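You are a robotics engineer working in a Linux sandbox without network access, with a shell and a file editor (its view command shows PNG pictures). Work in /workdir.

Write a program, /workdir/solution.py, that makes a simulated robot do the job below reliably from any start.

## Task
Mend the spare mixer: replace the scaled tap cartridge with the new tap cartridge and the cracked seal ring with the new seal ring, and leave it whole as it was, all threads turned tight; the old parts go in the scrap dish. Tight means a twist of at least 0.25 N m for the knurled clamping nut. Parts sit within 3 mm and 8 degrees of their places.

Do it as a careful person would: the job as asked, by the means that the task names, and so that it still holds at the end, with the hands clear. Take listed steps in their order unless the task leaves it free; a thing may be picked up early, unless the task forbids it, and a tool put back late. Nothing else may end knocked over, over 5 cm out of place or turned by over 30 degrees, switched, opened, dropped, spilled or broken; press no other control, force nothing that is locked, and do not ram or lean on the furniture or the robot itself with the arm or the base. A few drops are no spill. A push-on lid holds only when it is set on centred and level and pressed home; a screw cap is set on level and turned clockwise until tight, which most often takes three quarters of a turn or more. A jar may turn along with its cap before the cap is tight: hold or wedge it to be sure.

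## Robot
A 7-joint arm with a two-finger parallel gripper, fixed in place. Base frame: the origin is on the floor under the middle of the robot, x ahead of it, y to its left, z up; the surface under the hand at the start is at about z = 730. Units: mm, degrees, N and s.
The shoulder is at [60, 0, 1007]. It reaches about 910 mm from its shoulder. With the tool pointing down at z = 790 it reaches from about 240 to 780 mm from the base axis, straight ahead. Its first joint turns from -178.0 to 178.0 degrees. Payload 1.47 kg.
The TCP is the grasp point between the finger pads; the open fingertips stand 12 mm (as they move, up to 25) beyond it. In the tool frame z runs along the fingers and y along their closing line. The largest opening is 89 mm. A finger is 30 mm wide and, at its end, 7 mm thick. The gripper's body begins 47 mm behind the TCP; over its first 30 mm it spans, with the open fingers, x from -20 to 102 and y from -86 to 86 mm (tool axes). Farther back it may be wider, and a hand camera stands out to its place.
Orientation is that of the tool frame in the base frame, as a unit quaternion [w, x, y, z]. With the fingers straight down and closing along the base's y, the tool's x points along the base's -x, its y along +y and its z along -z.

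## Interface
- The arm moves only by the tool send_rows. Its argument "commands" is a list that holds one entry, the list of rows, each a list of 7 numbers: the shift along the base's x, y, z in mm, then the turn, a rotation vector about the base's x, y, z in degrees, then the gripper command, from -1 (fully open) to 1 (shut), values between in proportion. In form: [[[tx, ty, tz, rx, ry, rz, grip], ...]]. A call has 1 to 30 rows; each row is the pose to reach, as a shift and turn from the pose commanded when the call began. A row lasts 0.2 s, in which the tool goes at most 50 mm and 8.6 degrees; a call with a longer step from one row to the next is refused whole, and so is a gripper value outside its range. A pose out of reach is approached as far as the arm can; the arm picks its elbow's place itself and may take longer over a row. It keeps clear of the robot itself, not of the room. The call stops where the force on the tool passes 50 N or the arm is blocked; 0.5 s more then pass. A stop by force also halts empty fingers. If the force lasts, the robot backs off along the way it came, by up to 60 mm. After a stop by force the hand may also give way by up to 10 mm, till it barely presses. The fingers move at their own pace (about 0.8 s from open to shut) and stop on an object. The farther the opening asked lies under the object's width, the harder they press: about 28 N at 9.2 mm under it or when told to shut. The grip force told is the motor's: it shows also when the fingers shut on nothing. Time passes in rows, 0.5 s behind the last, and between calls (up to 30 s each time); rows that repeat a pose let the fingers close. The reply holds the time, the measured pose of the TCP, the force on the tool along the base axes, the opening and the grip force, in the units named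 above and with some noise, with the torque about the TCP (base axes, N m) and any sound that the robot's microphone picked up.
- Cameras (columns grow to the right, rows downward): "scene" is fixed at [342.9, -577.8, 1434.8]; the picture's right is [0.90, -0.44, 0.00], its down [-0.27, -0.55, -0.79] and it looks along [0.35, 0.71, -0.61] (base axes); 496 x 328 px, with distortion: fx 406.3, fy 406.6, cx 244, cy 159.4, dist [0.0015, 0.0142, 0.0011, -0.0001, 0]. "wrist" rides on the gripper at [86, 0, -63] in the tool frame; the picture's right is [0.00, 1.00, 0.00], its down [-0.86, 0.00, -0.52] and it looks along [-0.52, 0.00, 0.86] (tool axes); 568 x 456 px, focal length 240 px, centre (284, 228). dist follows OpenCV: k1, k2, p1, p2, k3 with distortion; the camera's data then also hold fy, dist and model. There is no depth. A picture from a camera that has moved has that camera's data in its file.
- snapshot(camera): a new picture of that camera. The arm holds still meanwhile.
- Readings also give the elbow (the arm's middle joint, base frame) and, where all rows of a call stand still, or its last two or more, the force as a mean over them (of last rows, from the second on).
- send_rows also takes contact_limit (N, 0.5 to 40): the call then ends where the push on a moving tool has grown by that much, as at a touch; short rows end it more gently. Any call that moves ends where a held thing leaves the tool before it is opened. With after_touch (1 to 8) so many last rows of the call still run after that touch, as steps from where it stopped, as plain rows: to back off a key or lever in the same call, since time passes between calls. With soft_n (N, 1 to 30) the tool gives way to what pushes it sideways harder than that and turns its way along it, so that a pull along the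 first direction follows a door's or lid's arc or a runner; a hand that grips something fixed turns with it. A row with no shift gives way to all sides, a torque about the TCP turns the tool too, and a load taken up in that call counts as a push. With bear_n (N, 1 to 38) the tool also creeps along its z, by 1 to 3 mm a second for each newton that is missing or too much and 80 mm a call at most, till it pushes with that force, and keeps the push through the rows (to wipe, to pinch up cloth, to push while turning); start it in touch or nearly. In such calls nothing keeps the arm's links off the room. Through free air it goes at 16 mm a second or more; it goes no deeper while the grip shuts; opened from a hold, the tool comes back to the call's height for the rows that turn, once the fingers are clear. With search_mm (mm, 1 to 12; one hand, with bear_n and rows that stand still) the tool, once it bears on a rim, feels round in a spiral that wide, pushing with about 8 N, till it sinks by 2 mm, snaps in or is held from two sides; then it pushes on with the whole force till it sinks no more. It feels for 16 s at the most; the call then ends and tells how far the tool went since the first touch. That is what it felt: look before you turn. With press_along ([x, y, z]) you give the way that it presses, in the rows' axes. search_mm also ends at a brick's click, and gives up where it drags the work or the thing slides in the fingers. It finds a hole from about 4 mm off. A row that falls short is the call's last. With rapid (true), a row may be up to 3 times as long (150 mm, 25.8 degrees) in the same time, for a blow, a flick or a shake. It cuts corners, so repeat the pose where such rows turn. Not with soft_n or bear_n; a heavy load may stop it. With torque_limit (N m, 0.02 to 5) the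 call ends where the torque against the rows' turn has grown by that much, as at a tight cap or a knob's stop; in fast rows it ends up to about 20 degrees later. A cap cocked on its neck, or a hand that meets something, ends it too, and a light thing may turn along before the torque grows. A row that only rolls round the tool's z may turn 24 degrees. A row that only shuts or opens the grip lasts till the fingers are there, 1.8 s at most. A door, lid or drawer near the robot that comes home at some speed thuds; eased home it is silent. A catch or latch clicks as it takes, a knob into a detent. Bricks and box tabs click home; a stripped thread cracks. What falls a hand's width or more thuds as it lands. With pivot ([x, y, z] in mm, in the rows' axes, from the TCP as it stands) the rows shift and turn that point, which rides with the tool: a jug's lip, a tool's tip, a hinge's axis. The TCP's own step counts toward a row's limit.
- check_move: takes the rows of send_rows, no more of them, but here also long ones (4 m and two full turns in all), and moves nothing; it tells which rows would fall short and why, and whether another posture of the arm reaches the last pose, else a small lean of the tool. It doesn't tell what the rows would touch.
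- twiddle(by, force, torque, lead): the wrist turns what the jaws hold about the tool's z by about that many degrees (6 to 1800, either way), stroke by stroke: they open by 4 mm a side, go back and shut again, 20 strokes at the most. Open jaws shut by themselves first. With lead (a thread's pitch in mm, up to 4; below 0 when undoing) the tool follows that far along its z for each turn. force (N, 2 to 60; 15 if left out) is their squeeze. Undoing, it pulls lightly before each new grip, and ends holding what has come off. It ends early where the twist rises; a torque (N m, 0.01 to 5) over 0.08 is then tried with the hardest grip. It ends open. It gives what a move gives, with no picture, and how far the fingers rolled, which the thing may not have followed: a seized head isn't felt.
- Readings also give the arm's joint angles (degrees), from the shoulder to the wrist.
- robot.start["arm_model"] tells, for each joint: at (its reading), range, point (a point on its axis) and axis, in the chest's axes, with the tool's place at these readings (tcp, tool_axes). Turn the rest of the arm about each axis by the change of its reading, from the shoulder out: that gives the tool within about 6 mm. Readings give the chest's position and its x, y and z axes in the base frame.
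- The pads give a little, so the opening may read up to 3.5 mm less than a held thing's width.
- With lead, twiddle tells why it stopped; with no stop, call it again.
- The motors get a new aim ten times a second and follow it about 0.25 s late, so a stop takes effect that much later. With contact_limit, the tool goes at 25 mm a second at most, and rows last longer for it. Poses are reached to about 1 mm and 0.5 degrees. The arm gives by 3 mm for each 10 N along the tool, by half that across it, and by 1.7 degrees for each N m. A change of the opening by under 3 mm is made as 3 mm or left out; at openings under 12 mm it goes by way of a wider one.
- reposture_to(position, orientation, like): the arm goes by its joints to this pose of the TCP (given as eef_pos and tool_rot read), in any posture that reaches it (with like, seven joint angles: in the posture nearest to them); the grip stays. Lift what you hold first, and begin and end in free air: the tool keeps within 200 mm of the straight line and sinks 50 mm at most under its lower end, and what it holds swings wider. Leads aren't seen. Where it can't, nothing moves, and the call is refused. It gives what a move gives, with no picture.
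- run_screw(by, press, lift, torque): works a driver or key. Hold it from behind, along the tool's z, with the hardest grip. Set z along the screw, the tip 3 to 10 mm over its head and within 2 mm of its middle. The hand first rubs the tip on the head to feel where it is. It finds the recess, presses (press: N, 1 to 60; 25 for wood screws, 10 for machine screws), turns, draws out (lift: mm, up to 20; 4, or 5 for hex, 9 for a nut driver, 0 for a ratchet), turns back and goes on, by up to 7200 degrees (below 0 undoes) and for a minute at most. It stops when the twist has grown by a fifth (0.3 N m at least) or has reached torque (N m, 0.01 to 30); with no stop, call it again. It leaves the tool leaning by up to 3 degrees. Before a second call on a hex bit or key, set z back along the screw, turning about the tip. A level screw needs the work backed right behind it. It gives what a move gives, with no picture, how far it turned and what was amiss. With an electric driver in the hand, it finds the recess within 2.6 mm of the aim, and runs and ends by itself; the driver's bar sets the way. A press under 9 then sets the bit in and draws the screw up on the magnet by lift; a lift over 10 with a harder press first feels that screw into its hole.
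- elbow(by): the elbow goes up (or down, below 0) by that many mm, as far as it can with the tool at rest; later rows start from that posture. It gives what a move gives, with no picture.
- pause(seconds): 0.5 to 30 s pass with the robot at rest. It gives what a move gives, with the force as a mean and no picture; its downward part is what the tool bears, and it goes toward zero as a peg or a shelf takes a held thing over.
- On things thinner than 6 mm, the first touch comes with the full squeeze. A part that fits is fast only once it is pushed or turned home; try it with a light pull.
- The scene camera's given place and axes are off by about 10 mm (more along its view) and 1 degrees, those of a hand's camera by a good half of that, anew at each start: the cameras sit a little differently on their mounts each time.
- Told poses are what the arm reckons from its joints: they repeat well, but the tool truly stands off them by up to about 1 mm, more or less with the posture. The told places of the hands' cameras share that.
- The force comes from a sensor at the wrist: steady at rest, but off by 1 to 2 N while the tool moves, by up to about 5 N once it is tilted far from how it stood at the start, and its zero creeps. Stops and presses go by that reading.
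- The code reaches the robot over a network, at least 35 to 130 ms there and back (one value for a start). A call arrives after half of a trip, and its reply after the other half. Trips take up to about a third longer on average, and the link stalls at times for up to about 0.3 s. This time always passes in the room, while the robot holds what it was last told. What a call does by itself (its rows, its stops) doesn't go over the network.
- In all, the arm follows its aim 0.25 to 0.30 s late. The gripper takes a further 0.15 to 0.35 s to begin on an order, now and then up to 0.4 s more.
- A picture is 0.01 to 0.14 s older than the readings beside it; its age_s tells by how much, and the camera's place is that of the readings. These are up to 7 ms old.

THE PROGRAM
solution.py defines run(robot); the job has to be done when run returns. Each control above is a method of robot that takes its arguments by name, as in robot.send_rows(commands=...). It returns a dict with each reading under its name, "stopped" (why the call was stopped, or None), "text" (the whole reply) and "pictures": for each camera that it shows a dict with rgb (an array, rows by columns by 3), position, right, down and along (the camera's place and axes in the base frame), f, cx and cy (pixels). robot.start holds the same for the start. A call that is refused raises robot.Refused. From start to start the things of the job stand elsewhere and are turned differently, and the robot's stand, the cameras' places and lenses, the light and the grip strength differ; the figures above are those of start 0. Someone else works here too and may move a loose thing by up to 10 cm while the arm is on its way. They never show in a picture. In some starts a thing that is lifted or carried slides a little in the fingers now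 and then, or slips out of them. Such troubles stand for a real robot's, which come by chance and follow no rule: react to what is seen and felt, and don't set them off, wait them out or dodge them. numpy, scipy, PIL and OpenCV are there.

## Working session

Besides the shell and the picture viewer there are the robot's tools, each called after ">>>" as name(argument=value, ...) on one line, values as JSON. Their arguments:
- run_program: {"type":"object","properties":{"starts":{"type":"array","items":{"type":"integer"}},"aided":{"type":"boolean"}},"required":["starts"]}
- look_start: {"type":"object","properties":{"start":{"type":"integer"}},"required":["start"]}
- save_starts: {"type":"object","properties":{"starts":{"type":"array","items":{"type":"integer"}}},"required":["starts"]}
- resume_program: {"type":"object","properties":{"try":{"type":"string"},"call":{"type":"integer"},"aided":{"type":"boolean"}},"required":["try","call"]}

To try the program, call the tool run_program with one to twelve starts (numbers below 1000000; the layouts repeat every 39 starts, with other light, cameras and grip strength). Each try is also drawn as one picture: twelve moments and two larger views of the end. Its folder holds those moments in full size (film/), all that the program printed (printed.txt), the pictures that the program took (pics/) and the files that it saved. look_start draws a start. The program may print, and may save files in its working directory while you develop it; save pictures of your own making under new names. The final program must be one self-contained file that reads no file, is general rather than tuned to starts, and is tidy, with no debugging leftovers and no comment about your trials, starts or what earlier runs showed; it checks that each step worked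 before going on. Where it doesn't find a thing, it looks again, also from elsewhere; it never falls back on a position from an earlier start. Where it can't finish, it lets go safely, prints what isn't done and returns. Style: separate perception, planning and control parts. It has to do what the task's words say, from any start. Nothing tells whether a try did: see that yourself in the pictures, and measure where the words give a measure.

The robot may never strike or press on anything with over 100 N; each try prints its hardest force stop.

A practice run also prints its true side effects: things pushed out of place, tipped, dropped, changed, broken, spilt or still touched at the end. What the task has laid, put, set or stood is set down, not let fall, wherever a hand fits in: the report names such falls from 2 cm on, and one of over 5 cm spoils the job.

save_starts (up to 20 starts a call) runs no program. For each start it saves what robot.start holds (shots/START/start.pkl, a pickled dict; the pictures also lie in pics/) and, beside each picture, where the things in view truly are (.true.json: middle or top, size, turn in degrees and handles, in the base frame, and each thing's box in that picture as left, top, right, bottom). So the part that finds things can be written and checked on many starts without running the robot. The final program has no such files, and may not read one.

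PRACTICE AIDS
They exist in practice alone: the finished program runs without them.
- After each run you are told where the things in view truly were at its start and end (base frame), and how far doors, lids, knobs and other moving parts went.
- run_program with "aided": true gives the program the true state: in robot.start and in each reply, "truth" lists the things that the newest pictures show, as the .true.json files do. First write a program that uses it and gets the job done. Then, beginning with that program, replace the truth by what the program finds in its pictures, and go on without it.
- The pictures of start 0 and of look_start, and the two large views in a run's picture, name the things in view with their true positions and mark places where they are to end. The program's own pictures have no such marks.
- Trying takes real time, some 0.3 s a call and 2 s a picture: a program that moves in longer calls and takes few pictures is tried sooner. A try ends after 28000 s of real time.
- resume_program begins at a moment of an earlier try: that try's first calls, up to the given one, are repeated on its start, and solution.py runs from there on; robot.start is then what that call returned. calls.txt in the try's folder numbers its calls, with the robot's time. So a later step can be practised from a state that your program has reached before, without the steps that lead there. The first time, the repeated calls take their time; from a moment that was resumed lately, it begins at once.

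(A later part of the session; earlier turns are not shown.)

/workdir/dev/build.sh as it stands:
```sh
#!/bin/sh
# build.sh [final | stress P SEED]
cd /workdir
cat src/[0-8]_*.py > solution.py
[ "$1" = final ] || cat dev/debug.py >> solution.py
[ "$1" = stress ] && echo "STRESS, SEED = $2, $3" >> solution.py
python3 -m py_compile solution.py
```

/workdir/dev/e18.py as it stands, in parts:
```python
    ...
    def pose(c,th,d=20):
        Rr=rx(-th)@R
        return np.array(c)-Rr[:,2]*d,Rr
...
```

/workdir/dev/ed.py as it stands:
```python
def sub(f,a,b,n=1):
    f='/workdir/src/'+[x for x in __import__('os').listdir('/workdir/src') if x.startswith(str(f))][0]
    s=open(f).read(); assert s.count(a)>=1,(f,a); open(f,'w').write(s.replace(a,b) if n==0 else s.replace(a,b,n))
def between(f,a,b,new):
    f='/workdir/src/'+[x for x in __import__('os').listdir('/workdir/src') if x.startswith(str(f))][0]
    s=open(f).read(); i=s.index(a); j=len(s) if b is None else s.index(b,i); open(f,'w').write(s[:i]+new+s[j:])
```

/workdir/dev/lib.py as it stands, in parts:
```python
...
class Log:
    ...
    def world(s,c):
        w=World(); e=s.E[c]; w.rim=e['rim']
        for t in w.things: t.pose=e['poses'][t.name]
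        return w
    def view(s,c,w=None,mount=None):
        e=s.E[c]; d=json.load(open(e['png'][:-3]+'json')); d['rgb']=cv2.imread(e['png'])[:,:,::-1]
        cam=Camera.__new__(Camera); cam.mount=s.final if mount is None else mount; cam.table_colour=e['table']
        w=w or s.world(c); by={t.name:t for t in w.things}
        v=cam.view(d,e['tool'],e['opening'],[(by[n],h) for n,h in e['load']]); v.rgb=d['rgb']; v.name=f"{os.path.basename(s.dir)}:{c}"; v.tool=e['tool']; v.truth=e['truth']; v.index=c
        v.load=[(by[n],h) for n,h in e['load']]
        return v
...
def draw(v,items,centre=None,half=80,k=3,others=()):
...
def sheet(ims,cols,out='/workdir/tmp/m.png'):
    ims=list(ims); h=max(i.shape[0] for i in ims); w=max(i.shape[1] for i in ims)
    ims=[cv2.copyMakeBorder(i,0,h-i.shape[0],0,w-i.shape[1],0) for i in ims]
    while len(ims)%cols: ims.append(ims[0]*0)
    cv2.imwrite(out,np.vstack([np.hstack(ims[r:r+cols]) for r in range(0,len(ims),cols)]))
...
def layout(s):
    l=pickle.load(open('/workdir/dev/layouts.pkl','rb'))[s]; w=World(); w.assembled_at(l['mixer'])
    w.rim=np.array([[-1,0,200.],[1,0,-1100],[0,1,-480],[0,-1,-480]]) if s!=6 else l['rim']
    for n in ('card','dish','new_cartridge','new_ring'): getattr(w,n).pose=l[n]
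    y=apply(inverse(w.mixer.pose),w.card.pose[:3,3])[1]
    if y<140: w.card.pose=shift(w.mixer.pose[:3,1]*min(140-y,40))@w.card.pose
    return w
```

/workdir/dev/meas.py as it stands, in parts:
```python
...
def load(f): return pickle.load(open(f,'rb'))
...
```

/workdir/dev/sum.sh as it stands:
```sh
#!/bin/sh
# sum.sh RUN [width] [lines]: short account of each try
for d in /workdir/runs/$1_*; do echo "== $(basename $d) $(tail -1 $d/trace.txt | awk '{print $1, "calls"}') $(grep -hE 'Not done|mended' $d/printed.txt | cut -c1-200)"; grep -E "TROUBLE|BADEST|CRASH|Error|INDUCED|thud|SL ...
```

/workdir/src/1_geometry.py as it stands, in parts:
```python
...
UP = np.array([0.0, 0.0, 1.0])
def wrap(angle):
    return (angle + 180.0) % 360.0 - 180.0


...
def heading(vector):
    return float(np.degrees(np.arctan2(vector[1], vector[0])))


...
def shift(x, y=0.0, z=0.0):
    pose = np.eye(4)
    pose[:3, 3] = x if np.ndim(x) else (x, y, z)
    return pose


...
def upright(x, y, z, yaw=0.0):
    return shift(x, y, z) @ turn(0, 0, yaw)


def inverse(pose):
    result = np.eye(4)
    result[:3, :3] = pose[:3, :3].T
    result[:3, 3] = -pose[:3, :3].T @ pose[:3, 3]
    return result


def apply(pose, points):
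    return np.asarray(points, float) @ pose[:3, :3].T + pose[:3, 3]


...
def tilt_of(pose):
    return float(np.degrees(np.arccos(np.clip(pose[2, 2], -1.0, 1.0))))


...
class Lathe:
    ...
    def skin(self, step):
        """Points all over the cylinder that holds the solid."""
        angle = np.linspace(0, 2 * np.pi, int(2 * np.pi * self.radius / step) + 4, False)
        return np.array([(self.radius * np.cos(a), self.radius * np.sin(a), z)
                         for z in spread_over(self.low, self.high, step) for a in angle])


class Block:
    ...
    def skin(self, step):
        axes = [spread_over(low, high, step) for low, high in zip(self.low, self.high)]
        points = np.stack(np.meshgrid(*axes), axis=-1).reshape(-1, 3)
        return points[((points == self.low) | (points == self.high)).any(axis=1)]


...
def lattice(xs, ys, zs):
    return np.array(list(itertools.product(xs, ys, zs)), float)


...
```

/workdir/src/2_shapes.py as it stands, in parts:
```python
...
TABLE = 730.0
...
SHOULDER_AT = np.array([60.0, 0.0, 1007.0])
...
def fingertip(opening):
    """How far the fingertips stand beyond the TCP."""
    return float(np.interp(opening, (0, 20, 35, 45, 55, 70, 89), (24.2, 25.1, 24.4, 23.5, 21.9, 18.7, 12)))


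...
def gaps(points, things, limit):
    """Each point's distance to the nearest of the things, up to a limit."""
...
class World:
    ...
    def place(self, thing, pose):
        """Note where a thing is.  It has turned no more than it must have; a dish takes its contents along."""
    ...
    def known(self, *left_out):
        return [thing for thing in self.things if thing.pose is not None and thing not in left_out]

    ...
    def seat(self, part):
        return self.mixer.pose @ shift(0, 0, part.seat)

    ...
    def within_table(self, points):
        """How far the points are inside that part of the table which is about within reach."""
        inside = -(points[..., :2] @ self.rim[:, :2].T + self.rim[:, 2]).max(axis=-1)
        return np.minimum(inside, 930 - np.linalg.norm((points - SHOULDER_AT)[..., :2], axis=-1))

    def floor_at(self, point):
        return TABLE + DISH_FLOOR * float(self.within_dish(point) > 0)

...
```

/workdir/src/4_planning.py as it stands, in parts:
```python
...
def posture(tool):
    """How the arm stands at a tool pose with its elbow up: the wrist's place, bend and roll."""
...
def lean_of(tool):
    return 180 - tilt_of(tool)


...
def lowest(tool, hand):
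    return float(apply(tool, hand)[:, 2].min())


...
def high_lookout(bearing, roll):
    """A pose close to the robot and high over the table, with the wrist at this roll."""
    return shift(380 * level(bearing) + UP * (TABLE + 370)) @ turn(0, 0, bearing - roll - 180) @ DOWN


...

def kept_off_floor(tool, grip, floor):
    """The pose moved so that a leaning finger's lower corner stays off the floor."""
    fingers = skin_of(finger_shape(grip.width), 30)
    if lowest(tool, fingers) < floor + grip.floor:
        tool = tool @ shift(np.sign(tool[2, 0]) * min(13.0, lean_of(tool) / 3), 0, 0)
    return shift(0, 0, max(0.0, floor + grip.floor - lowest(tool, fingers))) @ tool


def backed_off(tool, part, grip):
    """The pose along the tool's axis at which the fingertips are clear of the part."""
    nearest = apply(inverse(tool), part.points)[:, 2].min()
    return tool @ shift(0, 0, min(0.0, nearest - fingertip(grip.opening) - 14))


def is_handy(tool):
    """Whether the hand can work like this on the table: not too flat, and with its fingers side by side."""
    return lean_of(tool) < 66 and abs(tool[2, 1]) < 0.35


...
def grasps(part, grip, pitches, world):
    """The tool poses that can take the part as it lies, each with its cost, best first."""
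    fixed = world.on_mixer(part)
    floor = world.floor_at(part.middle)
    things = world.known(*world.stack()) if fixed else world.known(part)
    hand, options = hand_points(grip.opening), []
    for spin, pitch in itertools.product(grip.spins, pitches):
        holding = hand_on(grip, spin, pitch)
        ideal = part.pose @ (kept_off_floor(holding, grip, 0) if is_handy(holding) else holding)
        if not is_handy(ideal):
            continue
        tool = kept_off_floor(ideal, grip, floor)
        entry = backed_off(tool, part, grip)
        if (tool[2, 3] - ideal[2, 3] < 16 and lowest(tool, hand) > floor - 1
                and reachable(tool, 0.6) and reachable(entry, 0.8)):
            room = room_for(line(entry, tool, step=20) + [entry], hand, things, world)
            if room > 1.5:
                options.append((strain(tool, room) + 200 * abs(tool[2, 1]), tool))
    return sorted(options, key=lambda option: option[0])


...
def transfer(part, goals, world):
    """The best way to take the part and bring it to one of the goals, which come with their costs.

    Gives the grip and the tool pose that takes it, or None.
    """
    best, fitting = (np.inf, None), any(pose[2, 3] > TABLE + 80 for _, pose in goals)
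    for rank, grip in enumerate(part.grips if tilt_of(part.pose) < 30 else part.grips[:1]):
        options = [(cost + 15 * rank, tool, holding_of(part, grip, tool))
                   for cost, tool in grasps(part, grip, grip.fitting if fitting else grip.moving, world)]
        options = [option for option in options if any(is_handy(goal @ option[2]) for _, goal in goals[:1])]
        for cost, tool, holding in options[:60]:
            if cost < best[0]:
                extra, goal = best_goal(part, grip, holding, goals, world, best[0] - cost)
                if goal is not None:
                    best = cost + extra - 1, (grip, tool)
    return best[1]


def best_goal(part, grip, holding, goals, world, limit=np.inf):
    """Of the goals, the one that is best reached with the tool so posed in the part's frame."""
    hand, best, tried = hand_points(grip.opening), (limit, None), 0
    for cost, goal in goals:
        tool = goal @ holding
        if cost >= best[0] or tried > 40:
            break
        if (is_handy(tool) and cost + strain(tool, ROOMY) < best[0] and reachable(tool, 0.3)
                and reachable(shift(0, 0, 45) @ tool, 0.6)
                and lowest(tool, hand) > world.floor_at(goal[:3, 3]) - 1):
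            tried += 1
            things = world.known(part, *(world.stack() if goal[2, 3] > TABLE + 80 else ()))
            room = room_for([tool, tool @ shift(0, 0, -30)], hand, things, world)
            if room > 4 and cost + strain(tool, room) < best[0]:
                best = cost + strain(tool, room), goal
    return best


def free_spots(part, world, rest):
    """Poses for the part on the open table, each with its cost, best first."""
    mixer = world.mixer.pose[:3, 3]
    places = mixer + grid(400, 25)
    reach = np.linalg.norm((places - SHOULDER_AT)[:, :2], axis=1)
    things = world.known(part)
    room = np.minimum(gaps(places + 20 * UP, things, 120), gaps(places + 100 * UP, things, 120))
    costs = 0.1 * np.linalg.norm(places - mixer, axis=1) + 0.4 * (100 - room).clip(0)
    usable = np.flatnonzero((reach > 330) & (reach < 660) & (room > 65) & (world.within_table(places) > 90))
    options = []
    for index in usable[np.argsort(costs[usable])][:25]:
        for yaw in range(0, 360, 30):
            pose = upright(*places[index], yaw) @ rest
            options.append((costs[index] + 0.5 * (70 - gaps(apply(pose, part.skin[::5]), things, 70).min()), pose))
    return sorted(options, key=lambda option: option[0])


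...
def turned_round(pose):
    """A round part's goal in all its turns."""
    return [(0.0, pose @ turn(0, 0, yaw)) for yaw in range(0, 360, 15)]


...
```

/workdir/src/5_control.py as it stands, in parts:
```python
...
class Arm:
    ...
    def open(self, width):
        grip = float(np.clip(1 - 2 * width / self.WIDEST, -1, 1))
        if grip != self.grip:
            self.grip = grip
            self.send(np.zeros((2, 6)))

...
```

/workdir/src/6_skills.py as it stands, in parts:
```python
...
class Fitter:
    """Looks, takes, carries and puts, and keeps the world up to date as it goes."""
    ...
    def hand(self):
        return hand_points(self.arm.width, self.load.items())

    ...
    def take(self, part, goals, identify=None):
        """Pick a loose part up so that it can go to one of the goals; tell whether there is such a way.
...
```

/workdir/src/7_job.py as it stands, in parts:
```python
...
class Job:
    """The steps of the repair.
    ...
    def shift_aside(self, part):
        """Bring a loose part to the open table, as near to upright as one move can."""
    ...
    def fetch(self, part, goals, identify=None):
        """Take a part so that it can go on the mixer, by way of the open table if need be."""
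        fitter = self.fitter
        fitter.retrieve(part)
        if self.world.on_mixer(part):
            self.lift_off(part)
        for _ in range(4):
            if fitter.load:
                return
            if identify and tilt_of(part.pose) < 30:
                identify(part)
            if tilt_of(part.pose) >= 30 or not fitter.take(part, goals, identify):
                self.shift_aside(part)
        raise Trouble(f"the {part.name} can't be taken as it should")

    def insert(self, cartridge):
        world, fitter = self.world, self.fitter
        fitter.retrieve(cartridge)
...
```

```bash
cd /workdir && cat > /tmp/e6.py <<'E'
exec(open('/workdir/dev/ed.py').read())
between(4,'def kept_off_floor','def backed_off','''def kept_off_floor(tool, grip, floor):
    """The pose moved so that a leaning finger's lower corner stays off the floor: aside first, and then up."""
    fingers = lattice((-15, 15), (-grip.width / 2 - 7, grip.width / 2 + 7), (fingertip(grip.width),))
    lacking = max(0.0, floor + grip.floor - lowest(tool, fingers))
    aside = min(lacking / max(abs(tool[2, 0]), 0.1), lean_of(tool) / 3, 13.0)
    tool = tool @ shift(np.sign(tool[2, 0]) * aside, 0, 0)
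    return shift(0, 0, max(0.0, floor + grip.floor - lowest(tool, fingers))) @ tool


def clears_floor(tool, hand, floor):
    """Whether the hand stays off the floor, with room to spare behind the fingers."""
    return (apply(tool, hand)[:, 2] - 8 * (hand[:, 2] < -30)).min() > floor - 1


''')
sub(4,'''tool[2, 3] - ideal[2, 3] < 16 and lowest(tool, hand) > floor - 1
''','''tool[2, 3] - ideal[2, 3] < 16 and clears_floor(tool, hand, floor)
''')
sub(4,'''                and lowest(tool, hand) > world.floor_at(goal[:3, 3]) - 1):''','''                and clears_floor(tool, hand, world.floor_at(goal[:3, 3]))):''')
sub(4,'''    """Poses for the part on the open table, each with its cost, best first."""
''','''    """Poses for the part on the open table, each with its cost, best first.

    On its side, it lies so that the hand can lean over its top to stand it up.
    """
''')
sub(4,'''            options.append((costs[index] + 0.5 * (70 - gaps(apply(pose, part.skin[::5]), things, 70).min()), pose))
''','''            top = pose[:3, 2] * (1, 1, 0)
            if abs(top @ (places[index] - SHOULDER_AT)) < 0.4 * reach[index]:
                needed = np.vstack([apply(pose, part.skin[::5]), places[index] + 30 * UP + np.outer((80, 140), top)])
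                options.append((costs[index] + 0.5 * (70 - gaps(needed, things, 70).min()), pose))
''')
E
python3 /tmp/e6.py; cat dev/plan.py | head -70
```

```text
exec(open('/workdir/dev/lib.py').read())
def d(p): return 'NONE' if p is None else 'w%.0f l%.0f r%.0f'%(p[0].width,lean_of(p[1]),posture(p[1]).roll)
for s in (list(map(int,sys.argv[1:])) or range(39)):
    w=layout(s); o=f'{s:2d}'
    for part in (w.handle,w.dome,w.nut):
        g=grasps(part,part.grips[0],(0,),w)
        if not g: o+=f' NOGRASP {part.name}'; continue
        hold=hold_of(part,part.grips[0],g[0][1]); part.pose=None
        part.pose=best_goal(part,part.grips[0],inverse(hold),free_spots(part,w,part.standing),w)[1]
        if part.pose is None: o+=f' NOPARK {part.name}'
    c,r=w.old_cartridge,w.old_ring
    if not grasps(r,ROUND_GRIP._replace(spins=(90,270)),(0,),w): o+=' NORING'
    r.pose=perched(c.pose,heading(c.pose[:3,1])); g=grasps(c,STEM_GRIP,(0,),w); rider=inverse(c.pose)@r.pose
    hold=hold_of(c,STEM_GRIP,g[0][1]); c.pose=r.pose=None
    sp=unhooking_spots(c,rider,w); cost,c.pose=best_goal(c,STEM_GRIP,inverse(hold),sp,w)
    ok=[levelling(perched(c.pose,heading(c.pose[:3,1])+a),c.pose,c.pose[2,3]+6,w.known(c),1) is not None for a in (-20,-10,0,10,20)]
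    o+=f' unhook n={len(sp)} {cost:.0f} dish={w.in_dish(c)} {"".join(str(int(x)) for x in ok)}'; r.pose=c.pose
    c=w.new_cartridge; p=transfer(c,[(0,w.seat(c))],w); o+=' | cart '+d(p)
    if p is None: o+=' move '+d(transfer(c,free_spots(c,w,c.standing),w))
    c.pose=w.seat(c); r=w.new_ring; g=hooking_spots(c,w); p=transfer(r,g,w); o+=f' | hook {len(g)} ring '+d(p)
    if p is None: o+=' move '+d(transfer(r,free_spots(r,w,r.standing),w))
    print(o,flush=True)
```

```bash
cd /workdir && cat > dev/fake.py <<'E'
# kinematic stand-in for the robot: runs the real skills on beliefs
exec(open('/workdir/dev/lib.py').read())
class FakeArm(Arm):
    def __init__(s,tool,f): s.tool=s.aim=tool; s.width=89; s.grip=-1; s.stopped=s.text=''; s.sounds=[]; s.f=f; s.force=np.zeros(3); s.wanted=None; s.low=99
    @property
    def roll(s): return posture(s.tool).roll
    def raise_elbow(s): pass
    def pause(s): pass
    def open(s,w): s.width=w if w else s.wanted
    def move(s,poses,**o):
        for p in poses:
            if 'contact_limit' in o and s.f.load:
                t,h=next(iter(s.f.load.items()))
                if lowest(p@h,t.skin)<s.f.world.floor_at(p[:3,3])-0.5 and p[2,3]<s.tool[2,3]: return False
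            s.tool=s.aim=p
        return True
class FakeFitter(Fitter):
    def __init__(s,w):
        s.world=w; s.load={}; s.grip=None; s.arm=FakeArm(high_lookout(0,0),s); s.log=[]
    def look(s): return None
    def find(s,thing,views=()): s.world.place(thing,thing.pose)
    def check_hold(s,v): pass
    def find_rib(s,c): pass
    def grasp(s,part,grip,tool):
        s.arm.wanted=grip.width; s.log.append('l%.0f'%lean_of(tool)); Fitter.grasp(s,part,grip,tool)
    def release(s,opening=None):
        t,h=next(iter(s.load.items())); p=s.arm.tool@h
        s.log[-1]+='>%.0f t%.0f (%.0f,%.0f)'%(lean_of(s.arm.tool),tilt_of(p),*p[:2,3]); Fitter.release(s,opening)
def fake_job(w):
    j=Job.__new__(Job); j.fitter=FakeFitter(w); j.arm=j.fitter.arm; j.world=w; return j
E
cat > dev/plan3.py <<'E'
exec(open('/workdir/dev/fake.py').read())
rng=np.random.default_rng(int(sys.argv[1])); good=0
for n in range(int(sys.argv[2])):
    s=rng.integers(39); w=layout(s)
    for p in (w.handle,w.dome,w.nut):
        p.pose=None; p.pose=free_spots(p,w,p.standing)[0][1]
    w.old_cartridge.pose=w.dish.pose@shift(30,0,4); w.old_ring.pose=w.dish.pose@shift(-30,0,4)
    part=getattr(w,rng.choice(sys.argv[3:])); rests=[part.standing]*int(os.environ.get('UPR',0))+part.tumbled; rest=rests[rng.integers(len(rests))]; part.pose=None
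    while True:
        p=upright(*(w.mixer.pose[:2,3]+rng.normal(0,130,2)),TABLE,rng.uniform(-180,180))@rest
        if gaps(apply(p,part.skin),w.known(part),5).min()>2 and w.within_table(p[:3,3])>80 and apply(inverse(w.card.pose),p[:3,3])[0]<0: break
    part.pose=p; t=time.time(); o=f'{s:2d} {part.name} {p[:2,3].round()} t{tilt_of(p):.0f}@{wrap(heading(p[:3,2])-heading(p[:3,3])):.0f} gap {gaps(part.points,w.known(part),99).min():.0f} r{np.linalg.norm((p[:3,3]-SHOULDER_AT)[:2]):.0f}:'
    j=fake_job(w); goals=turned_round(w.seat(part)) if part is w.nut else [(0.0,w.seat(part))]
    try: j.fetch(part,goals); r='OK'; good+=1
    except Trouble as e: r='FAIL '+str(e)
    if r!='OK' or not os.environ.get('QUIET'): print(o,' | '.join(j.fitter.log),r,'%.0fs'%(time.time()-t),flush=True)
print(good,'of',sys.argv[2])
E
(python3 dev/plan3.py 1 25 nut dome > /tmp/a.txt 2>&1 &  python3 dev/plan3.py 2 25 new_cartridge > /tmp/b.txt 2>&1; wait; cat /tmp/a.txt /tmp/b.txt)
```

```text
18 dome cover [ 658. -161.] t180@-54 gap 28 r619: l60>30 t90 (400,-24) | l30>60 t0 (490,258) | l0 OK 3s
37 dome cover [576. 127.] t90@5 gap 6 r531: l21>15 t90 (425,140) | l60>30 t0 (540,33) | l0 OK 3s
 3 clamping nut [552.  86.] t180@-141 gap 15 r500: l60>30 t90 (496,198) | l30>60 t0 (490,233) | l0 OK 3s
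29 clamping nut [563. -37.] t90@94 gap 38 r505: l0>0 t90 (471,173) | l30>60 t0 (640,283) | l0 OK 3s
 2 clamping nut [ 744. -306.] t90@103 gap 73 r749: l15>0 t90 (596,223) | l30>60 t0 (590,233) | l0 OK 2s
18 clamping nut [599. 283.] t180@19 gap 45 r609: l60>30 t90 (371,123) | l30>60 t0 (490,258) | l0 OK 3s
17 dome cover [679.  41.] t90@7 gap 30 r620: l21>15 t90 (675,190) | l30>60 t0 (665,208) | l0 OK 2s
23 dome cover [537. 131.] t90@109 gap 12 r495:  FAIL the hand can't get at the dome cover 1s
22 dome cover [831. 100.] t180@-118 gap 15 r777: l60>30 t90 (675,240) | l30>60 t0 (665,258) | l0 OK 2s
19 dome cover [501.  41.] t180@-11 gap 6 r443: l60>30 t90 (575,140) | l30>60 t0 (565,158) | l0 OK 5s
13 dome cover [713.  91.] t180@55 gap 31 r659: l0>0 t180 (640,233) | l0>0 t180 (640,233) | l0>0 t180 (640,233) | l0>0 t180 (640,233) FAIL the dome cover can't be taken as it should 14s
16 clamping nut [766. 183.] t180@-117 gap 16 r729: l15>15 t180 (465,33) | l60>30 t90 (421,73) | l30>60 t0 (565,233) | l0 FAIL the clamping nut can't be taken as it should 8s
33 dome cover [739. -12.] t90@-44 gap 20 r679: l21>15 t90 (575,239) | l30>60 t0 (565,257) | l0 OK 2s
 2 dome cover [660. 184.] t90@-53 gap 23 r627: l30>30 t90 (475,-49) | l30>60 t0 (490,-67) | l0 OK 3s
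19 clamping nut [ 852. -285.] t180@66 gap 24 r842: l45>45 t180 (665,233) | l60>30 t90 (671,223) | l30>60 t0 (665,233) | l0 FAIL the clamping nut can't be taken as it should 5s
10 dome cover [517. 356.] t90@-122 gap 99 r580: l30>60 t0 (640,283) | l0 OK 1s
12 clamping nut [481. 144.] t180@106 gap 11 r444: l0>0 t180 (640,282) | l60>30 t90 (646,272) | l30>60 t0 (640,282) | l0 FAIL the clamping nut can't be taken as it should 7s
10 dome cover [394. 188.] t180@-73 gap 99 r384: l60>30 t90 (650,290) | l30>60 t0 (640,283) | l0 OK 5s
 5 clamping nut [787. -41.] t90@-64 gap 56 r728:  FAIL the hand can't get at the clamping nut 1s
 7 dome cover [734.  54.] t180@101 gap 3 r676:  FAIL the hand can't get at the dome cover 3s
27 dome cover [573. -67.] t180@7 gap 34 r518: l60>30 t90 (650,214) | l30>60 t0 (640,232) | l0 OK 4s
23 dome cover [487. 363.] t90@-169 gap 11 r560: l33>60 t0 (390,383) | l0 OK 1s
35 dome cover [ 685. -182.] t90@-21 gap 21 r651:  FAIL the hand can't get at the dome cover 1s
30 dome cover [ 330. -111.] t90@88 gap 74 r292: l30>60 t0 (640,83) | l0 OK 1s
23 dome cover [645. 249.] t180@-129 gap 3 r636: l0>0 t180 (340,283) | l60>30 t90 (358,273) | l30>60 t0 (390,383) | l0 FAIL the dome cover can't be taken as it should 10s
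16 of 25
32 new cartridge [578.  83.] t90@-65 gap 12 r525:  FAIL the hand can't get at the new cartridge 1s
10 new cartridge [844. 126.] t90@138 gap 3 r794: l61>30 t0 (440,133) | l0 OK 1s
11 new cartridge [681.  78.] t90@-108 gap 8 r626:  FAIL the hand can't get at the new cartridge 1s
21 new cartridge [796. 159.] t90@-140 gap 15 r753: l15>15 t90 (657,279) | l60>30 t0 (665,258) | l0 OK 3s
34 new cartridge [431. -90.] t90@-41 gap 51 r382: l30>60 t0 (415,183) | l0 OK 1s
30 new cartridge [404.  45.] t90@156 gap 62 r347: l15>15 t90 (507,79) | l30>60 t0 (515,158) | l0 OK 2s
22 new cartridge [712. 191.] t90@34 gap 37 r680: l0>0 t90 (565,-8) | l30>60 t0 (565,-42) | l0 OK 2s
17 new cartridge [ 549. -126.] t90@-15 gap 24 r505:  FAIL the hand can't get at the new cartridge 1s
19 new cartridge [ 574. -225.] t90@107 gap 19 r561: l30>60 t0 (565,-242) | l0 OK 1s
 7 new cartridge [687. -15.] t90@133 gap 11 r627:  FAIL the hand can't get at the new cartridge 0s
 7 new cartridge [596. 105.] t90@-162 gap 11 r547: l0>0 t90 (440,-34) | l30>60 t0 (590,382) | l0 OK 2s
19 new cartridge [728. 123.] t90@61 gap 43 r680: l0>0 t90 (440,49) | l30>60 t0 (565,-242) | l0 OK 2s
 9 new cartridge [553. 155.] t90@26 gap 6 r517: l0>0 t90 (390,99) | l30>60 t0 (390,208) | l0 OK 2s
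12 new cartridge [700. 150.] t90@-27 gap 3 r657: l15>15 t90 (482,78) | l30>60 t0 (440,-143) | l0 OK 2s
37 new cartridge [574. 315.] t90@-52 gap 8 r603: l0>0 t90 (398,87) | l30>60 t0 (415,133) | l0 OK 2s
21 new cartridge [522. 355.] t90@-93 gap 12 r583: l30>60 t0 (640,308) | l0 OK 1s
 4 new cartridge [607.  20.] t90@69 gap 42 r547: l0>0 t90 (515,42) | l30>60 t0 (540,8) | l0 OK 3s
 9 new cartridge [769. 229.] t90@90 gap 30 r745: l15>15 t90 (390,167) | l30>60 t0 (390,208) | l0 OK 3s
23 new cartridge [673. 342.] t90@-48 gap 25 r702: l15>15 t90 (657,279) | l60>30 t0 (615,333) | l0 OK 2s
30 new cartridge [524. 110.] t90@129 gap 63 r477: l30>60 t0 (515,158) | l0 OK 1s
23 new cartridge [427. 180.] t90@56 gap 9 r409: l30>60 t0 (640,308) | l0 OK 1s
14 new cartridge [671. 175.] t90@-49 gap 21 r636: l0>0 t90 (415,99) | l30>60 t0 (590,333) | l0 OK 2s
35 new cartridge [355.  51.] t90@-2 gap 57 r300: l30>60 t0 (640,132) | l0 OK 1s
15 new cartridge [650. 172.] t90@2 gap 35 r614: l0>0 t90 (440,42) | l60>30 t0 (615,158) | l0 OK 2s
33 new cartridge [568. 222.] t90@-142 gap 2 r554: l30>60 t0 (590,382) | l0 OK 1s
21 of 25
```

```bash
cd /workdir && cat > /tmp/e7.py <<'E'
exec(open('/workdir/dev/ed.py').read())
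sub(7,'''        for _ in range(4):
            if fitter.load:
                return
            if identify and tilt_of(part.pose) < 30:
                identify(part)
            if tilt_of(part.pose) >= 30 or not fitter.take(part, goals, identify):
                self.shift_aside(part)
''','''        for _ in range(7):
            standing = fitter.load or tilt_of(part.pose) < 30
            if identify and standing and not fitter.load:
                identify(part)
            if fitter.load or standing and fitter.take(part, goals, identify):
                return
            self.shift_aside(part)
''')
sub(4,'''    usable = np.flatnonzero((reach > 330) & (reach < 660) & (room > 65) & (world.within_table(places) > 90))
''','''    costs += 0.5 * (reach - 520).clip(0) * (tilt_of(rest) > 30)
    usable = np.flatnonzero((reach > 330) & (reach < 660) & (room > 65) & (world.within_table(places) > 90))
''')
sub(4,'''        options = [option for option in options if any(is_handy(goal @ option[2]) for _, goal in goals[:1])]
''','''        options = [option for option in options if goals and is_handy(goals[0][1] @ option[2])]
''')
E
python3 /tmp/e7.py
python3 - <<'E'
exec(open('/workdir/dev/ed.py').read())
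sub(7,'''        for _ in range(7):
            standing = fitter.load or tilt_of(part.pose) < 30
            if identify and standing and not fitter.load:
                identify(part)
            if fitter.load or standing and fitter.take(part, goals, identify):
                return
            self.shift_aside(part)
''','''        if fitter.load:
            return
        for _ in range(7):
            if tilt_of(part.pose) < 30:
                if identify:
                    identify(part)
                if fitter.take(part, goals, identify):
                    return
            self.shift_aside(part)
''')
E
(QUIET=1 python3 dev/plan3.py 1 60 nut dome > /tmp/a.txt 2>&1 &  QUIET=1 python3 dev/plan3.py 2 60 new_cartridge > /tmp/b.txt 2>&1; wait; cat /tmp/a.txt /tmp/b.txt); dev/build.sh
```

```text
23 dome cover [537. 131.] t90@109 gap 12 r495:  FAIL the hand can't get at the dome cover 1s
 5 clamping nut [787. -41.] t90@-64 gap 56 r728:  FAIL the hand can't get at the clamping nut 1s
 7 dome cover [734.  54.] t180@101 gap 3 r676:  FAIL the hand can't get at the dome cover 3s
35 dome cover [ 685. -182.] t90@-21 gap 21 r651:  FAIL the hand can't get at the dome cover 1s
12 clamping nut [606.  71.] t180@-5 gap 7 r550:  FAIL the hand can't get at the clamping nut 3s
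31 clamping nut [713.  32.] t90@-92 gap 20 r654:  FAIL the hand can't get at the clamping nut 1s
37 clamping nut [622.  65.] t180@-134 gap 12 r565:  FAIL the hand can't get at the clamping nut 3s
14 clamping nut [562. 145.] t90@-161 gap 10 r523:  FAIL the hand can't get at the clamping nut 1s
17 clamping nut [ 579. -146.] t90@-40 gap 25 r539:  FAIL the hand can't get at the clamping nut 1s
17 dome cover [595. 153.] t90@-171 gap 3 r556:  FAIL the hand can't get at the dome cover 1s
15 dome cover [805.  73.] t90@-114 gap 12 r748:  FAIL the hand can't get at the dome cover 1s
18 dome cover [625. -95.] t180@-109 gap 6 r573:  FAIL the hand can't get at the dome cover 3s
 8 clamping nut [ 603. -111.] t90@10 gap 12 r554:  FAIL the hand can't get at the clamping nut 1s
24 clamping nut [ 695. -100.] t90@121 gap 15 r643:  FAIL the hand can't get at the clamping nut 1s
46 of 60
32 new cartridge [578.  83.] t90@-65 gap 12 r525:  FAIL the hand can't get at the new cartridge 1s
11 new cartridge [681.  78.] t90@-108 gap 8 r626:  FAIL the hand can't get at the new cartridge 1s
17 new cartridge [ 549. -126.] t90@-15 gap 24 r505:  FAIL the hand can't get at the new cartridge 1s
 7 new cartridge [687. -15.] t90@133 gap 11 r627:  FAIL the hand can't get at the new cartridge 0s
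35 new cartridge [539. 145.] t90@-109 gap 7 r501:  FAIL the hand can't get at the new cartridge 0s
23 new cartridge [562.  72.] t90@127 gap 19 r507:  FAIL the hand can't get at the new cartridge 1s
 8 new cartridge [753.  80.] t90@-120 gap 7 r698:  FAIL the hand can't get at the new cartridge 1s
11 new cartridge [ 636. -148.] t90@159 gap 33 r595:  FAIL the hand can't get at the new cartridge 0s
33 new cartridge [749.  58.] t90@-161 gap 6 r692:  FAIL the hand can't get at the new cartridge 0s
51 of 60
```

>>> run_program(starts=[45,49,77], aided=true)

```text
start 45: the program ran to its end; ended at 781 s after 284 calls; force stops 0; side effects: none; picture: runs/043_start45/film.png
truly, at the start (base frame, mm): new tap cartridge middle [357.0, -355.0, 764.0], turned 110.0 degrees; new seal ring middle [433.0, -589.0, 734.0], turned 129.0 degrees; dome cover middle [440.0, -500.0, 854.0], turned -135.0 degrees; tap handle middle [412.0, -528.0, 889.0], turned -135.0 degrees; scrap dish top [251.0, -622.0, 734.0], turned -107.0 degrees
truly, at the end (base frame, mm): dome cover middle [440.0, -500.0, 854.0], turned -135.0 degrees; tap handle middle [413.0, -528.0, 889.0], turned -135.0 degrees; scaled tap cartridge middle [238.0, -631.0, 768.0], turned 73.0 degrees; cracked seal ring middle [239.0, -631.0, 738.0], turned 76.0 degrees; scrap dish top [251.0, -622.0, 734.0], turned -107.0 degrees; tap leaflet middle [536.0, -709.0, 863.0], turned -135.0 degrees; scrap dish middle [251.0, -622.0, 744.0], turned -107.0 degrees
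The mixer is mended.

start 49: the program ran to its end; ended at 2092 s after 659 calls; force stops 0; side effects: none; picture: runs/043_start49/film.png
truly, at the start (base frame, mm): new tap cartridge middle [807.0, 90.0, 764.0], turned -32.0 degrees; new seal ring middle [754.0, 205.0, 734.0], turned 171.0 degrees; dome cover middle [715.0, 108.0, 854.0], turned -90.0 degrees; tap handle middle [715.0, 69.0, 889.0], turned -90.0 degrees; scrap dish top [679.0, -132.0, 734.0], turned -88.0 degrees
truly, at the end (base frame, mm): dome cover middle [715.0, 108.0, 854.0], turned 160.0 degrees; tap handle middle [716.0, 69.0, 889.0], turned -89.0 degrees; scaled tap cartridge middle [679.0, -145.0, 768.0], turned -179.0 degrees; cracked seal ring middle [679.0, -146.0, 738.0], turned 176.0 degrees; scrap dish top [679.0, -132.0, 734.0], turned -88.0 degrees; tap leaflet middle [971.0, 60.0, 863.0], turned -88.0 degrees; scrap dish middle [679.0, -132.0, 744.0], turned -88.0 degrees
The mixer is mended.

start 77: the program ran to its end; ended at 745 s after 258 calls; force stops 0; side effects: none; picture: runs/043_start77/film.png
truly, at the start (base frame, mm): new tap cartridge middle [619.0, 362.0, 764.0], turned 44.0 degrees; new seal ring middle [779.0, 199.0, 734.0], turned 107.0 degrees; dome cover middle [665.0, 108.0, 854.0], turned -90.0 degrees; tap handle middle [665.0, 69.0, 889.0], turned -90.0 degrees; scrap dish top [561.0, -76.0, 734.0], turned -96.0 degrees
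truly, at the end (base frame, mm): dome cover middle [665.0, 108.0, 854.0], turned -84.0 degrees; tap handle middle [665.0, 69.0, 889.0], turned -90.0 degrees; scaled tap cartridge middle [560.0, -89.0, 768.0], turned -156.0 degrees; cracked seal ring middle [559.0, -89.0, 738.0], turned -155.0 degrees; scrap dish top [561.0, -76.0, 734.0], turned -96.0 degrees; tap leaflet middle [924.0, 78.0, 863.0], turned -90.0 degrees; scrap dish middle [561.0, -76.0, 744.0], turned -96.0 degrees
The mixer is mended.
```

```bash
cd /workdir && dev/sum.sh 043 200 30; grep -n "" runs/043_start49/trace.txt | sed -n '/press_on dome/,$p' | grep -v "  \* " | cut -c1-190 | head -120
```

```text
== 043_start45 284 calls The mixer is mended.
 152 shift_aside new ring
 163 hold SLID [ 0.2 0.1 -3.2] 0.31 [ 365.9 -350.8 816.9] yaw 151 tilt 3 | err [ 0.9 -0.8 0.9] truth yaw 54 tilt 5
== 043_start49 659 calls The mixer is mended.
 30 locate handle [30] 0.40 [551.3 71.8 743. ] yaw -109 tilt 0 | err [ 5.3 -2.2 -0. ] truth yaw -118 tilt 0 BADEST 0.3s
 37 * send_rows {} [639.5 258.3 906.6] F [-0.4 -0.1 0. ] w 7.9 j7 12 heard: thud | stopped in row 10: the held thing left the tool
 37 TROUBLE Lost the part slipped out of the fingers at [639.5 258.3 906.6] w 7.9
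 46 confirmed True 0.27/0.38/0.39 [617.7 298.9 750.5] yaw -175 tilt 180 | err [-0.3 1.9 -0.5] truth yaw 152 tilt 180
 141 shift_aside new cartridge
 250 shift_aside dome cover
 266 shift_aside dome cover
 269 locate dome cover [269] 0.17/0.23/0.29/0.08 [519.3 220.3 756.6] yaw 119 tilt 90 | err [ 6.3 -11.7 -0.4] truth yaw -150 tilt 90 BADEST 5.2s
 272 locate dome cover [272] 0.42 [517.7 223.6 756.6] yaw -61 tilt 90 | err [ 4.7 -8.4 -0.4] truth yaw -150 tilt 90 BADEST 0.3s
 278 hold kept 0.26 [639.8 259.1 829.7] yaw 120 tilt 0 | err [-0.2 0.1 10.7] truth yaw 154 tilt 180 BADEST
 282 review
 293 hold SLID [ 8.2 -0.1 2.6] 0.42 [638.5 261.7 833.9] yaw 120 tilt 27 | err [ 0.5 0.7 13.9] truth yaw 148 tilt 179 BADEST
 296 review
 308 hold SLID [-9.7 -0.6 -1.2] 0.45 [637. 260.3 827.2] yaw 149 tilt 17 | err [ 4. -0.7 6.2] truth yaw 178 tilt 154 BADEST
 314 shift_aside dome cover
 328 shift_aside dome cover
 334 locate dome cover [334] 0.14/0.18/0.55/0.19 [285.4 70. 756.6] yaw 132 tilt 90 | err [-225.6 -160. -0.4] truth yaw -150 tilt 90 BADEST 4.8s
 334 TROUBLE Trouble there is no place to look from at [539.8 276. 904.2] w 72.0
 334 shift_aside dome cover
 336 locate dome cover [336] 0.18/0.21/0.29/0.09 [517.5 218.8 756.6] yaw -61 tilt 90 | err [ 6.5 -11.2 -0.4] truth yaw -150 tilt 90 BADEST 5.3s
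 339 locate dome cover [339] 0.41 [516. 221.8 756.6] yaw -60 tilt 90 | err [ 5. -8.2 -0.4] truth yaw -150 tilt 90 BADEST 0.3s
 345 hold kept 0.28 [639.9 258.9 830.8] yaw 120 tilt 0 | err [-0.1 0.9 10.8] truth yaw -169 tilt 180 BADEST
 349 review
 360 hold kept 0.28 [639.4 259.5 830.2] yaw 120 tilt 1 | err [-0.6 1.5 11.2] truth yaw -171 tilt 178 BADEST
 364 review
 372 locate scrap dish [366, 368, 370, 372] 0.47 [ 680.5 -129.3 743.8] yaw -88 tilt 0 | err [1.5 2.7 0. ] truth yaw -88 tilt 0 BADEST 1.1s
 375 hold kept 0.28 [639.7 259.4 830.5] yaw 120 tilt 1 | err [-0.3 1.4 11.5] truth yaw -171 tilt 178 BADEST
 381 shift_aside dome cover
 395 shift_aside dome cover
 398 locate dome cover [398] 0.16/0.25/0.30/0.09 [513. 217.8 756.6] yaw -61 tilt 90 | err [ 6. -11.2 0.6] truth yaw -149 tilt 90 BADEST 5.2s
== 043_start77 258 calls The mixer is mended.
 76 hold SLID [0.4 0.2 6.5] 0.49 [440.1 258. 815.5] yaw -60 tilt 0 | err [1.1 0. 0.5] truth yaw 157 tilt 0
154: 250  press_on dome cover
155: 250   shift_aside dome cover
156: 250    take dome cover
157: 250     transfer None 0.4s
158: 250    take dome cover
159: 250     transfer w 52.6 lean 60 roll 133 1.7s
160: 254      locate dome cover [254] 0.40/0.23/0.29/0.40 [617.3 299.1 750.5] yaw -175 tilt 180 | err [-0.7  2.1 -0.5] truth yaw 152 tilt 180 4.5s
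161: 254     grasp dome cover
162: 257      held w 53.5 [610.7 309.2 761.7] lean 60 j7 125/132
163: 258    put
164: 258    put
165: 260     hold kept 0.41 [514.1 233.8 836.7] yaw -17 tilt 90 | err [0.1 0.8 0.7] truth yaw -150 tilt 90
167: 266      locate dome cover [266] 0.37/0.21/0.37/0.14 [512.4 232.9 756.6] yaw -60 tilt 90 | err [-0.6  0.9 -0.4] truth yaw -150 tilt 90 5.3s
168: 266   shift_aside dome cover
169: 266    take dome cover
170: 266     transfer w 52.6 lean 30 roll -51 0.6s
171: 269      locate dome cover [269] 0.17/0.23/0.29/0.08 [519.3 220.3 756.6] yaw 119 tilt 90 | err [  6.3 -11.7  -0.4] truth yaw -150 tilt 90 BADEST 5.2s
172: 269     transfer w 52.6 lean 30 roll 49 0.7s
173: 272      locate dome cover [272] 0.42 [517.7 223.6 756.6] yaw -61 tilt 90 | err [ 4.7 -8.4 -0.4] truth yaw -150 tilt 90 BADEST 0.3s
174: 272     grasp dome cover
175: 275      held w 54.0 [520.7 219.1 765.7] lean 30 j7 47/47
176: 276    put
177: 278     hold kept 0.26 [639.8 259.1 829.7] yaw 120 tilt 0 | err [-0.2  0.1 10.7] truth yaw 154 tilt 180 BADEST
179: 282     review
180: 290      locate scrap dish [284, 286, 288, 290] 0.47 [ 680.7 -129.7  743.7] yaw -88 tilt 0 | err [1.7 2.3 0. ] truth yaw -88 tilt 0 1.2s
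181: 290      locate handle [284, 286, 288, 290] 0.37/0.37/0.30 [546.2  74.2 743. ] yaw -118 tilt 0 | err [0.2 0.2 0. ] truth yaw -118 tilt 0 29.1s
182: 290      locate scaled cartridge [284, 286, 288, 290] 0.35/0.40/0.19 [ 679.3 -142.9  768. ] yaw -180 tilt 0 | err [ 0.3  2.1 -0. ] truth yaw -179 tilt 0 14.1s
183: 290      locate cracked ring [284, 286, 288, 290] 0.47 [ 679.3 -144.4  737. ] yaw -120 tilt 0 | err [ 0.3  1.6 -1. ] truth yaw 176 tilt 0 0.1s
184: 293     hold SLID [ 8.2 -0.1  2.6] 0.42 [638.5 261.7 833.9] yaw 120 tilt 27 | err [ 0.5  0.7 13.9] truth yaw 148 tilt 179 BADEST
186: 296     review
187: 304      locate scrap dish [298, 300, 302, 304] 0.49 [ 679.7 -130.   743.7] yaw -88 tilt 0 | err [0.7 2.  0. ] truth yaw -88 tilt 0 1.2s
188: 304      locate handle [298, 300, 302, 304] 0.38/0.38/0.28 [545.9  74.  743. ] yaw -119 tilt 0 | err [-0.1  0.   0. ] truth yaw -118 tilt 0 28.9s
189: 304      locate scaled cartridge [298, 300, 302, 304] 0.37/0.40/0.18 [ 679.5 -143.   768. ] yaw -178 tilt 0 | err [ 0.5  2.  -0. ] truth yaw -179 tilt 0 14.1s
190: 304      locate cracked ring [298, 300, 302, 304] 0.48 [ 679.4 -144.4  737. ] yaw -120 tilt 0 | err [ 0.4  1.6 -1. ] truth yaw 176 tilt 0 0.1s
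192: 308     hold SLID [-9.7 -0.6 -1.2] 0.45 [637.  260.3 827.2] yaw 149 tilt 17 | err [ 4.  -0.7  6.2] truth yaw 178 tilt 154 BADEST
194: 314      locate dome cover [314] 0.25/0.27/0.28/0.39 [635.2 261.6 750.5] yaw 179 tilt 180 | err [ 2.2  1.6 -0.5] truth yaw 177 tilt 180 4.0s
195: 314   shift_aside dome cover
196: 314    take dome cover
197: 314     transfer None 0.4s
198: 314    take dome cover
199: 314     transfer w 52.6 lean 60 roll 132 1.5s
200: 316      locate dome cover [316] 0.34/0.26/0.30/0.34 [634.4 261.7 750.5] yaw 177 tilt 180 | err [ 1.4  1.7 -0.5] truth yaw 177 tilt 180 4.5s
201: 316     grasp dome cover
202: 319      held w 54.0 [629.1 272.  761.4] lean 60 j7 121/131
203: 320    put
204: 320    put
205: 322     hold kept 0.43 [515.2 234.2 836.6] yaw -45 tilt 90 | err [ 0.2  1.2 -0.4] truth yaw -150 tilt 90
207: 328      locate dome cover [328] 0.38/0.20/0.38/0.15 [510.6 230.6 756.6] yaw -60 tilt 90 | err [-0.4  0.6 -0.4] truth yaw -150 tilt 90 5.4s
208: 328   shift_aside dome cover
209: 328    take dome cover
210: 328     transfer w 52.6 lean 30 roll -51 0.6s
211: 331      locate dome cover [331] 0.18/0.23/0.36/0.08 none 5.4s
212: 333      locate dome cover [333] 0.16/0.18/0.54/0.20 none 4.8s
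213: 334      locate dome cover [334] 0.14/0.18/0.55/0.19 [285.4  70.  756.6] yaw 132 tilt 90 | err [-225.6 -160.    -0.4] truth yaw -150 tilt 90 BADEST 4.8s
214: 334       TROUBLE Trouble there is no place to look from at [539.8 276.  904.2] w 72.0
215: 334  press_on dome cover
216: 334   shift_aside dome cover
217: 334    take dome cover
218: 334     transfer w 52.6 lean 30 roll -51 0.7s
219: 336      locate dome cover [336] 0.18/0.21/0.29/0.09 [517.5 218.8 756.6] yaw -61 tilt 90 | err [  6.5 -11.2  -0.4] truth yaw -150 tilt 90 BADEST 5.3s
220: 336     transfer w 52.6 lean 30 roll 48 0.6s
221: 339      locate dome cover [339] 0.41 [516.  221.8 756.6] yaw -60 tilt 90 | err [ 5.  -8.2 -0.4] truth yaw -150 tilt 90 BADEST 0.3s
222: 339     grasp dome cover
223: 342      held w 53.2 [518.5 217.3 766.2] lean 30 j7 44/47
224: 343    put
225: 345     hold kept 0.28 [639.9 258.9 830.8] yaw 120 tilt 0 | err [-0.1  0.9 10.8] truth yaw -169 tilt 180 BADEST
227: 349     review
228: 357      locate scrap dish [351, 353, 355, 357] 0.48 [ 680.3 -129.6  743.8] yaw -88 tilt 0 | err [1.3 2.4 0. ] truth yaw -88 tilt 0 1.0s
229: 357      locate handle [351, 353, 355, 357] 0.37/0.37/0.30 [546.4  74.  743. ] yaw -118 tilt 0 | err [ 0.4 -0.   0. ] truth yaw -118 tilt 0 27.8s
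230: 357      locate scaled cartridge [351, 353, 355, 357] 0.36/0.40/0.19 [ 679.3 -143.1  768. ] yaw -178 tilt 0 | err [0.3 1.9 0. ] truth yaw -179 tilt 0 14.2s
231: 357      locate cracked ring [351, 353, 355, 357] 0.46 [ 679.2 -144.5  737. ] yaw -120 tilt 0 | err [ 0.2  1.5 -1. ] truth yaw 176 tilt 0 0.1s
232: 360     hold kept 0.28 [639.4 259.5 830.2] yaw 120 tilt 1 | err [-0.6  1.5 11.2] truth yaw -171 tilt 178 BADEST
234: 364     review
235: 372      locate scrap dish [366, 368, 370, 372] 0.47 [ 680.5 -129.3  743.8] yaw -88 tilt 0 | err [1.5 2.7 0. ] truth yaw -88 tilt 0 BADEST 1.1s
236: 372      locate handle [366, 368, 370, 372] 0.35/0.35/0.29 [546.2  74.4 743. ] yaw -118 tilt 0 | err [0.2 0.4 0. ] truth yaw -118 tilt 0 28.0s
237: 372      locate scaled cartridge [366, 368, 370, 372] 0.35/0.38/0.20 [ 679.4 -142.9  768. ] yaw -179 tilt 0 | err [0.4 2.1 0. ] truth yaw -179 tilt 0 14.2s
238: 372      locate cracked ring [366, 368, 370, 372] 0.46 [ 679.1 -144.3  737. ] yaw -120 tilt 0 | err [ 0.1  1.7 -1. ] truth yaw 176 tilt 0 0.1s
239: 375     hold kept 0.28 [639.7 259.4 830.5] yaw 120 tilt 1 | err [-0.3  1.4 11.5] truth yaw -171 tilt 178 BADEST
241: 381      locate dome cover [381] 0.27/0.24/0.34/0.41 [639.4 259.2 750.5] yaw 178 tilt 180 | err [-0.6  2.2 -0.5] truth yaw -172 tilt 180 5.1s
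242: 381   shift_aside dome cover
243: 381    take dome cover
244: 381     transfer None 0.5s
245: 381    take dome cover
246: 381     transfer w 52.6 lean 60 roll 132 1.5s
247: 383      locate dome cover [383] 0.35/0.22/0.35/0.34 [639.8 259.  750.5] yaw 176 tilt 180 | err [-0.2  2.  -0.5] truth yaw -172 tilt 180 4.5s
248: 383     grasp dome cover
249: 386      held w 53.5 [634.4 269.9 761.6] lean 60 j7 125/131
250: 387    put
251: 387    put
252: 389     hold kept 0.39 [514.3 234.2 836.4] yaw 122 tilt 90 | err [-0.7  1.2  0.4] truth yaw -150 tilt 90
254: 395      locate dome cover [395] 0.40/0.20/0.40/0.14 [507.1 229.1 756.6] yaw -60 tilt 90 | err [0.1 0.1 0.6] truth yaw -149 tilt 90 5.2s
255: 395   shift_aside dome cover
256: 395    take dome cover
257: 395     transfer w 52.6 lean 30 roll -50 0.6s
258: 398      locate dome cover [398] 0.16/0.25/0.30/0.09 [513.  217.8 756.6] yaw -61 tilt 90 | err [  6.  -11.2   0.6] truth yaw -149 tilt 90 BADEST 5.2s
259: 398     transfer w 52.6 lean 30 roll 48 0.6s
260: 401      locate dome cover [401] 0.42 [512.9 219.5 756.6] yaw -59 tilt 90 | err [ 5.9 -9.5  0.6] truth yaw -149 tilt 90 BADEST 0.3s
261: 401     grasp dome cover
262: 404      held w 53.2 [515.8 214.8 765.5] lean 30 j7 47/46
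263: 405    put
264: 407     hold kept 0.32 [639.7 258.9 830.8] yaw 120 tilt 0 | err [-0.3  0.9 11.8] truth yaw -150 tilt 180 BADEST
266: 410     review
267: 418      locate scrap dish [412, 414, 416, 418] 0.49 [ 679.7 -129.8  743.8] yaw -88 tilt 0 | err [0.7 2.2 0. ] truth yaw -88 tilt 0 1.0s
268: 418      locate handle [412, 414, 416, 418] 0.38/0.38/0.28 [546.3  74.2 743. ] yaw -118 tilt 0 | err [0.3 0.2 0. ] truth yaw -118 tilt 0 28.0s
269: 418      locate scaled cartridge [412, 414, 416, 418] 0.35/0.39/0.19 [ 679.  -143.1  768. ] yaw -178 tilt 0 | err [-0.   1.9  0. ] truth yaw -179 tilt 0 14.4s
270: 418      locate cracked ring [412, 414, 416, 418] 0.45 [ 678.6 -144.6  737. ] yaw -120 tilt 0 | err [-0.4  1.4 -1. ] truth yaw 176 tilt 0 0.1s
272: 422     hold kept 0.32 [639.6 259.1 830.5] yaw 120 tilt 0 | err [-0.4  1.1 11.5] truth yaw -150 tilt 177 BADEST
274: 425     review
275: 433      locate scrap dish [427, 429, 431, 433] 0.49 [ 680.6 -129.1  743.8] yaw -88 tilt 0 | err [1.6 2.9 0. ] truth yaw -88 tilt 0 BADEST 1.2s
276: 433      locate handle [427, 429, 431, 433] 0.36/0.36/0.29 [546.3  74.3 743. ] yaw -118 tilt 0 | err [0.3 0.3 0. ] truth yaw -118 tilt 0 29.2s
277: 433      locate scaled cartridge [427, 429, 431, 433] 0.37/0.41/0.20 [ 679.4 -142.8  768. ] yaw -179 tilt 0 | err [0.4 2.2 0. ] truth yaw -179 tilt 0 15.2s
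278: 433      locate cracked ring [427, 429, 431, 433] 0.46 [ 679.2 -144.1  737. ] yaw -120 tilt 0 | err [ 0.2  1.9 -1. ] truth yaw 176 tilt 0 0.1s
279: 436     hold kept 0.35 [639.6 259.1 830.6] yaw 120 tilt 0 | err [-0.4  1.1 11.6] truth yaw -150 tilt 173 BADEST
281: 441      locate dome cover [441] 0.23/0.22/0.26/0.42 [640.1 256.8 750.5] yaw 179 tilt 180 | err [-0.9  1.8 -0.5] truth yaw -150 tilt 180 4.8s
282: 441   shift_aside dome cover
283: 441    take dome cover
284: 441     transfer None 0.5s
285: 441    take dome cover
286: 441     transfer w 52.6 lean 60 roll 132 1.7s
287: 443      locate dome cover [443] 0.38/0.24/0.29/0.36 [640.3 256.9 750.5] yaw 179 tilt 180 | err [-0.7  1.9 -0.5] truth yaw -150 tilt 180 4.6s
```

```bash
cd /workdir && cat dev/show.py && cat > /tmp/v.py <<'E'
exec(open('/workdir/dev/lib.py').read())
L=Log('043_start49'); ims=[]
for c,p in ((254,(617,297,750)),(260,(514,233,836)),(266,(513,232,756)),(269,(513,232,756)),(272,(513,232,756)),(331,(511,230,756)),(333,(511,230,756)),(334,(511,230,756))):
    v=L.view(c); ims.append(draw(v,[],p,60,3))
sheet(ims,4)
E
python3 /tmp/v.py
```

```text
# show.py cols k run:call[,call..][:half] ...   overlay of the beliefs held at the next picture
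exec(open('/workdir/dev/lib.py').read())
cols,k=int(sys.argv[1]),float(sys.argv[2]); ims=[]
for a in sys.argv[3:]:
    run,calls,*h=a.split(':'); L=Log(run)
    for c in map(int,calls.split(',')):
        w=L.world(c); v=L.view(c,w)
        items=[] if os.environ.get('BARE') else w.around()+[(t.shape,v.tool@hh) for t,hh in v.load]
        if h: ims.append(draw(v,items,apply(v.tool,(0,0,float(h[1]) if len(h)>1 else 40)),int(h[0]),k))
        else: ims.append(draw(v,items,None,0,k))
sheet(ims,cols)
```

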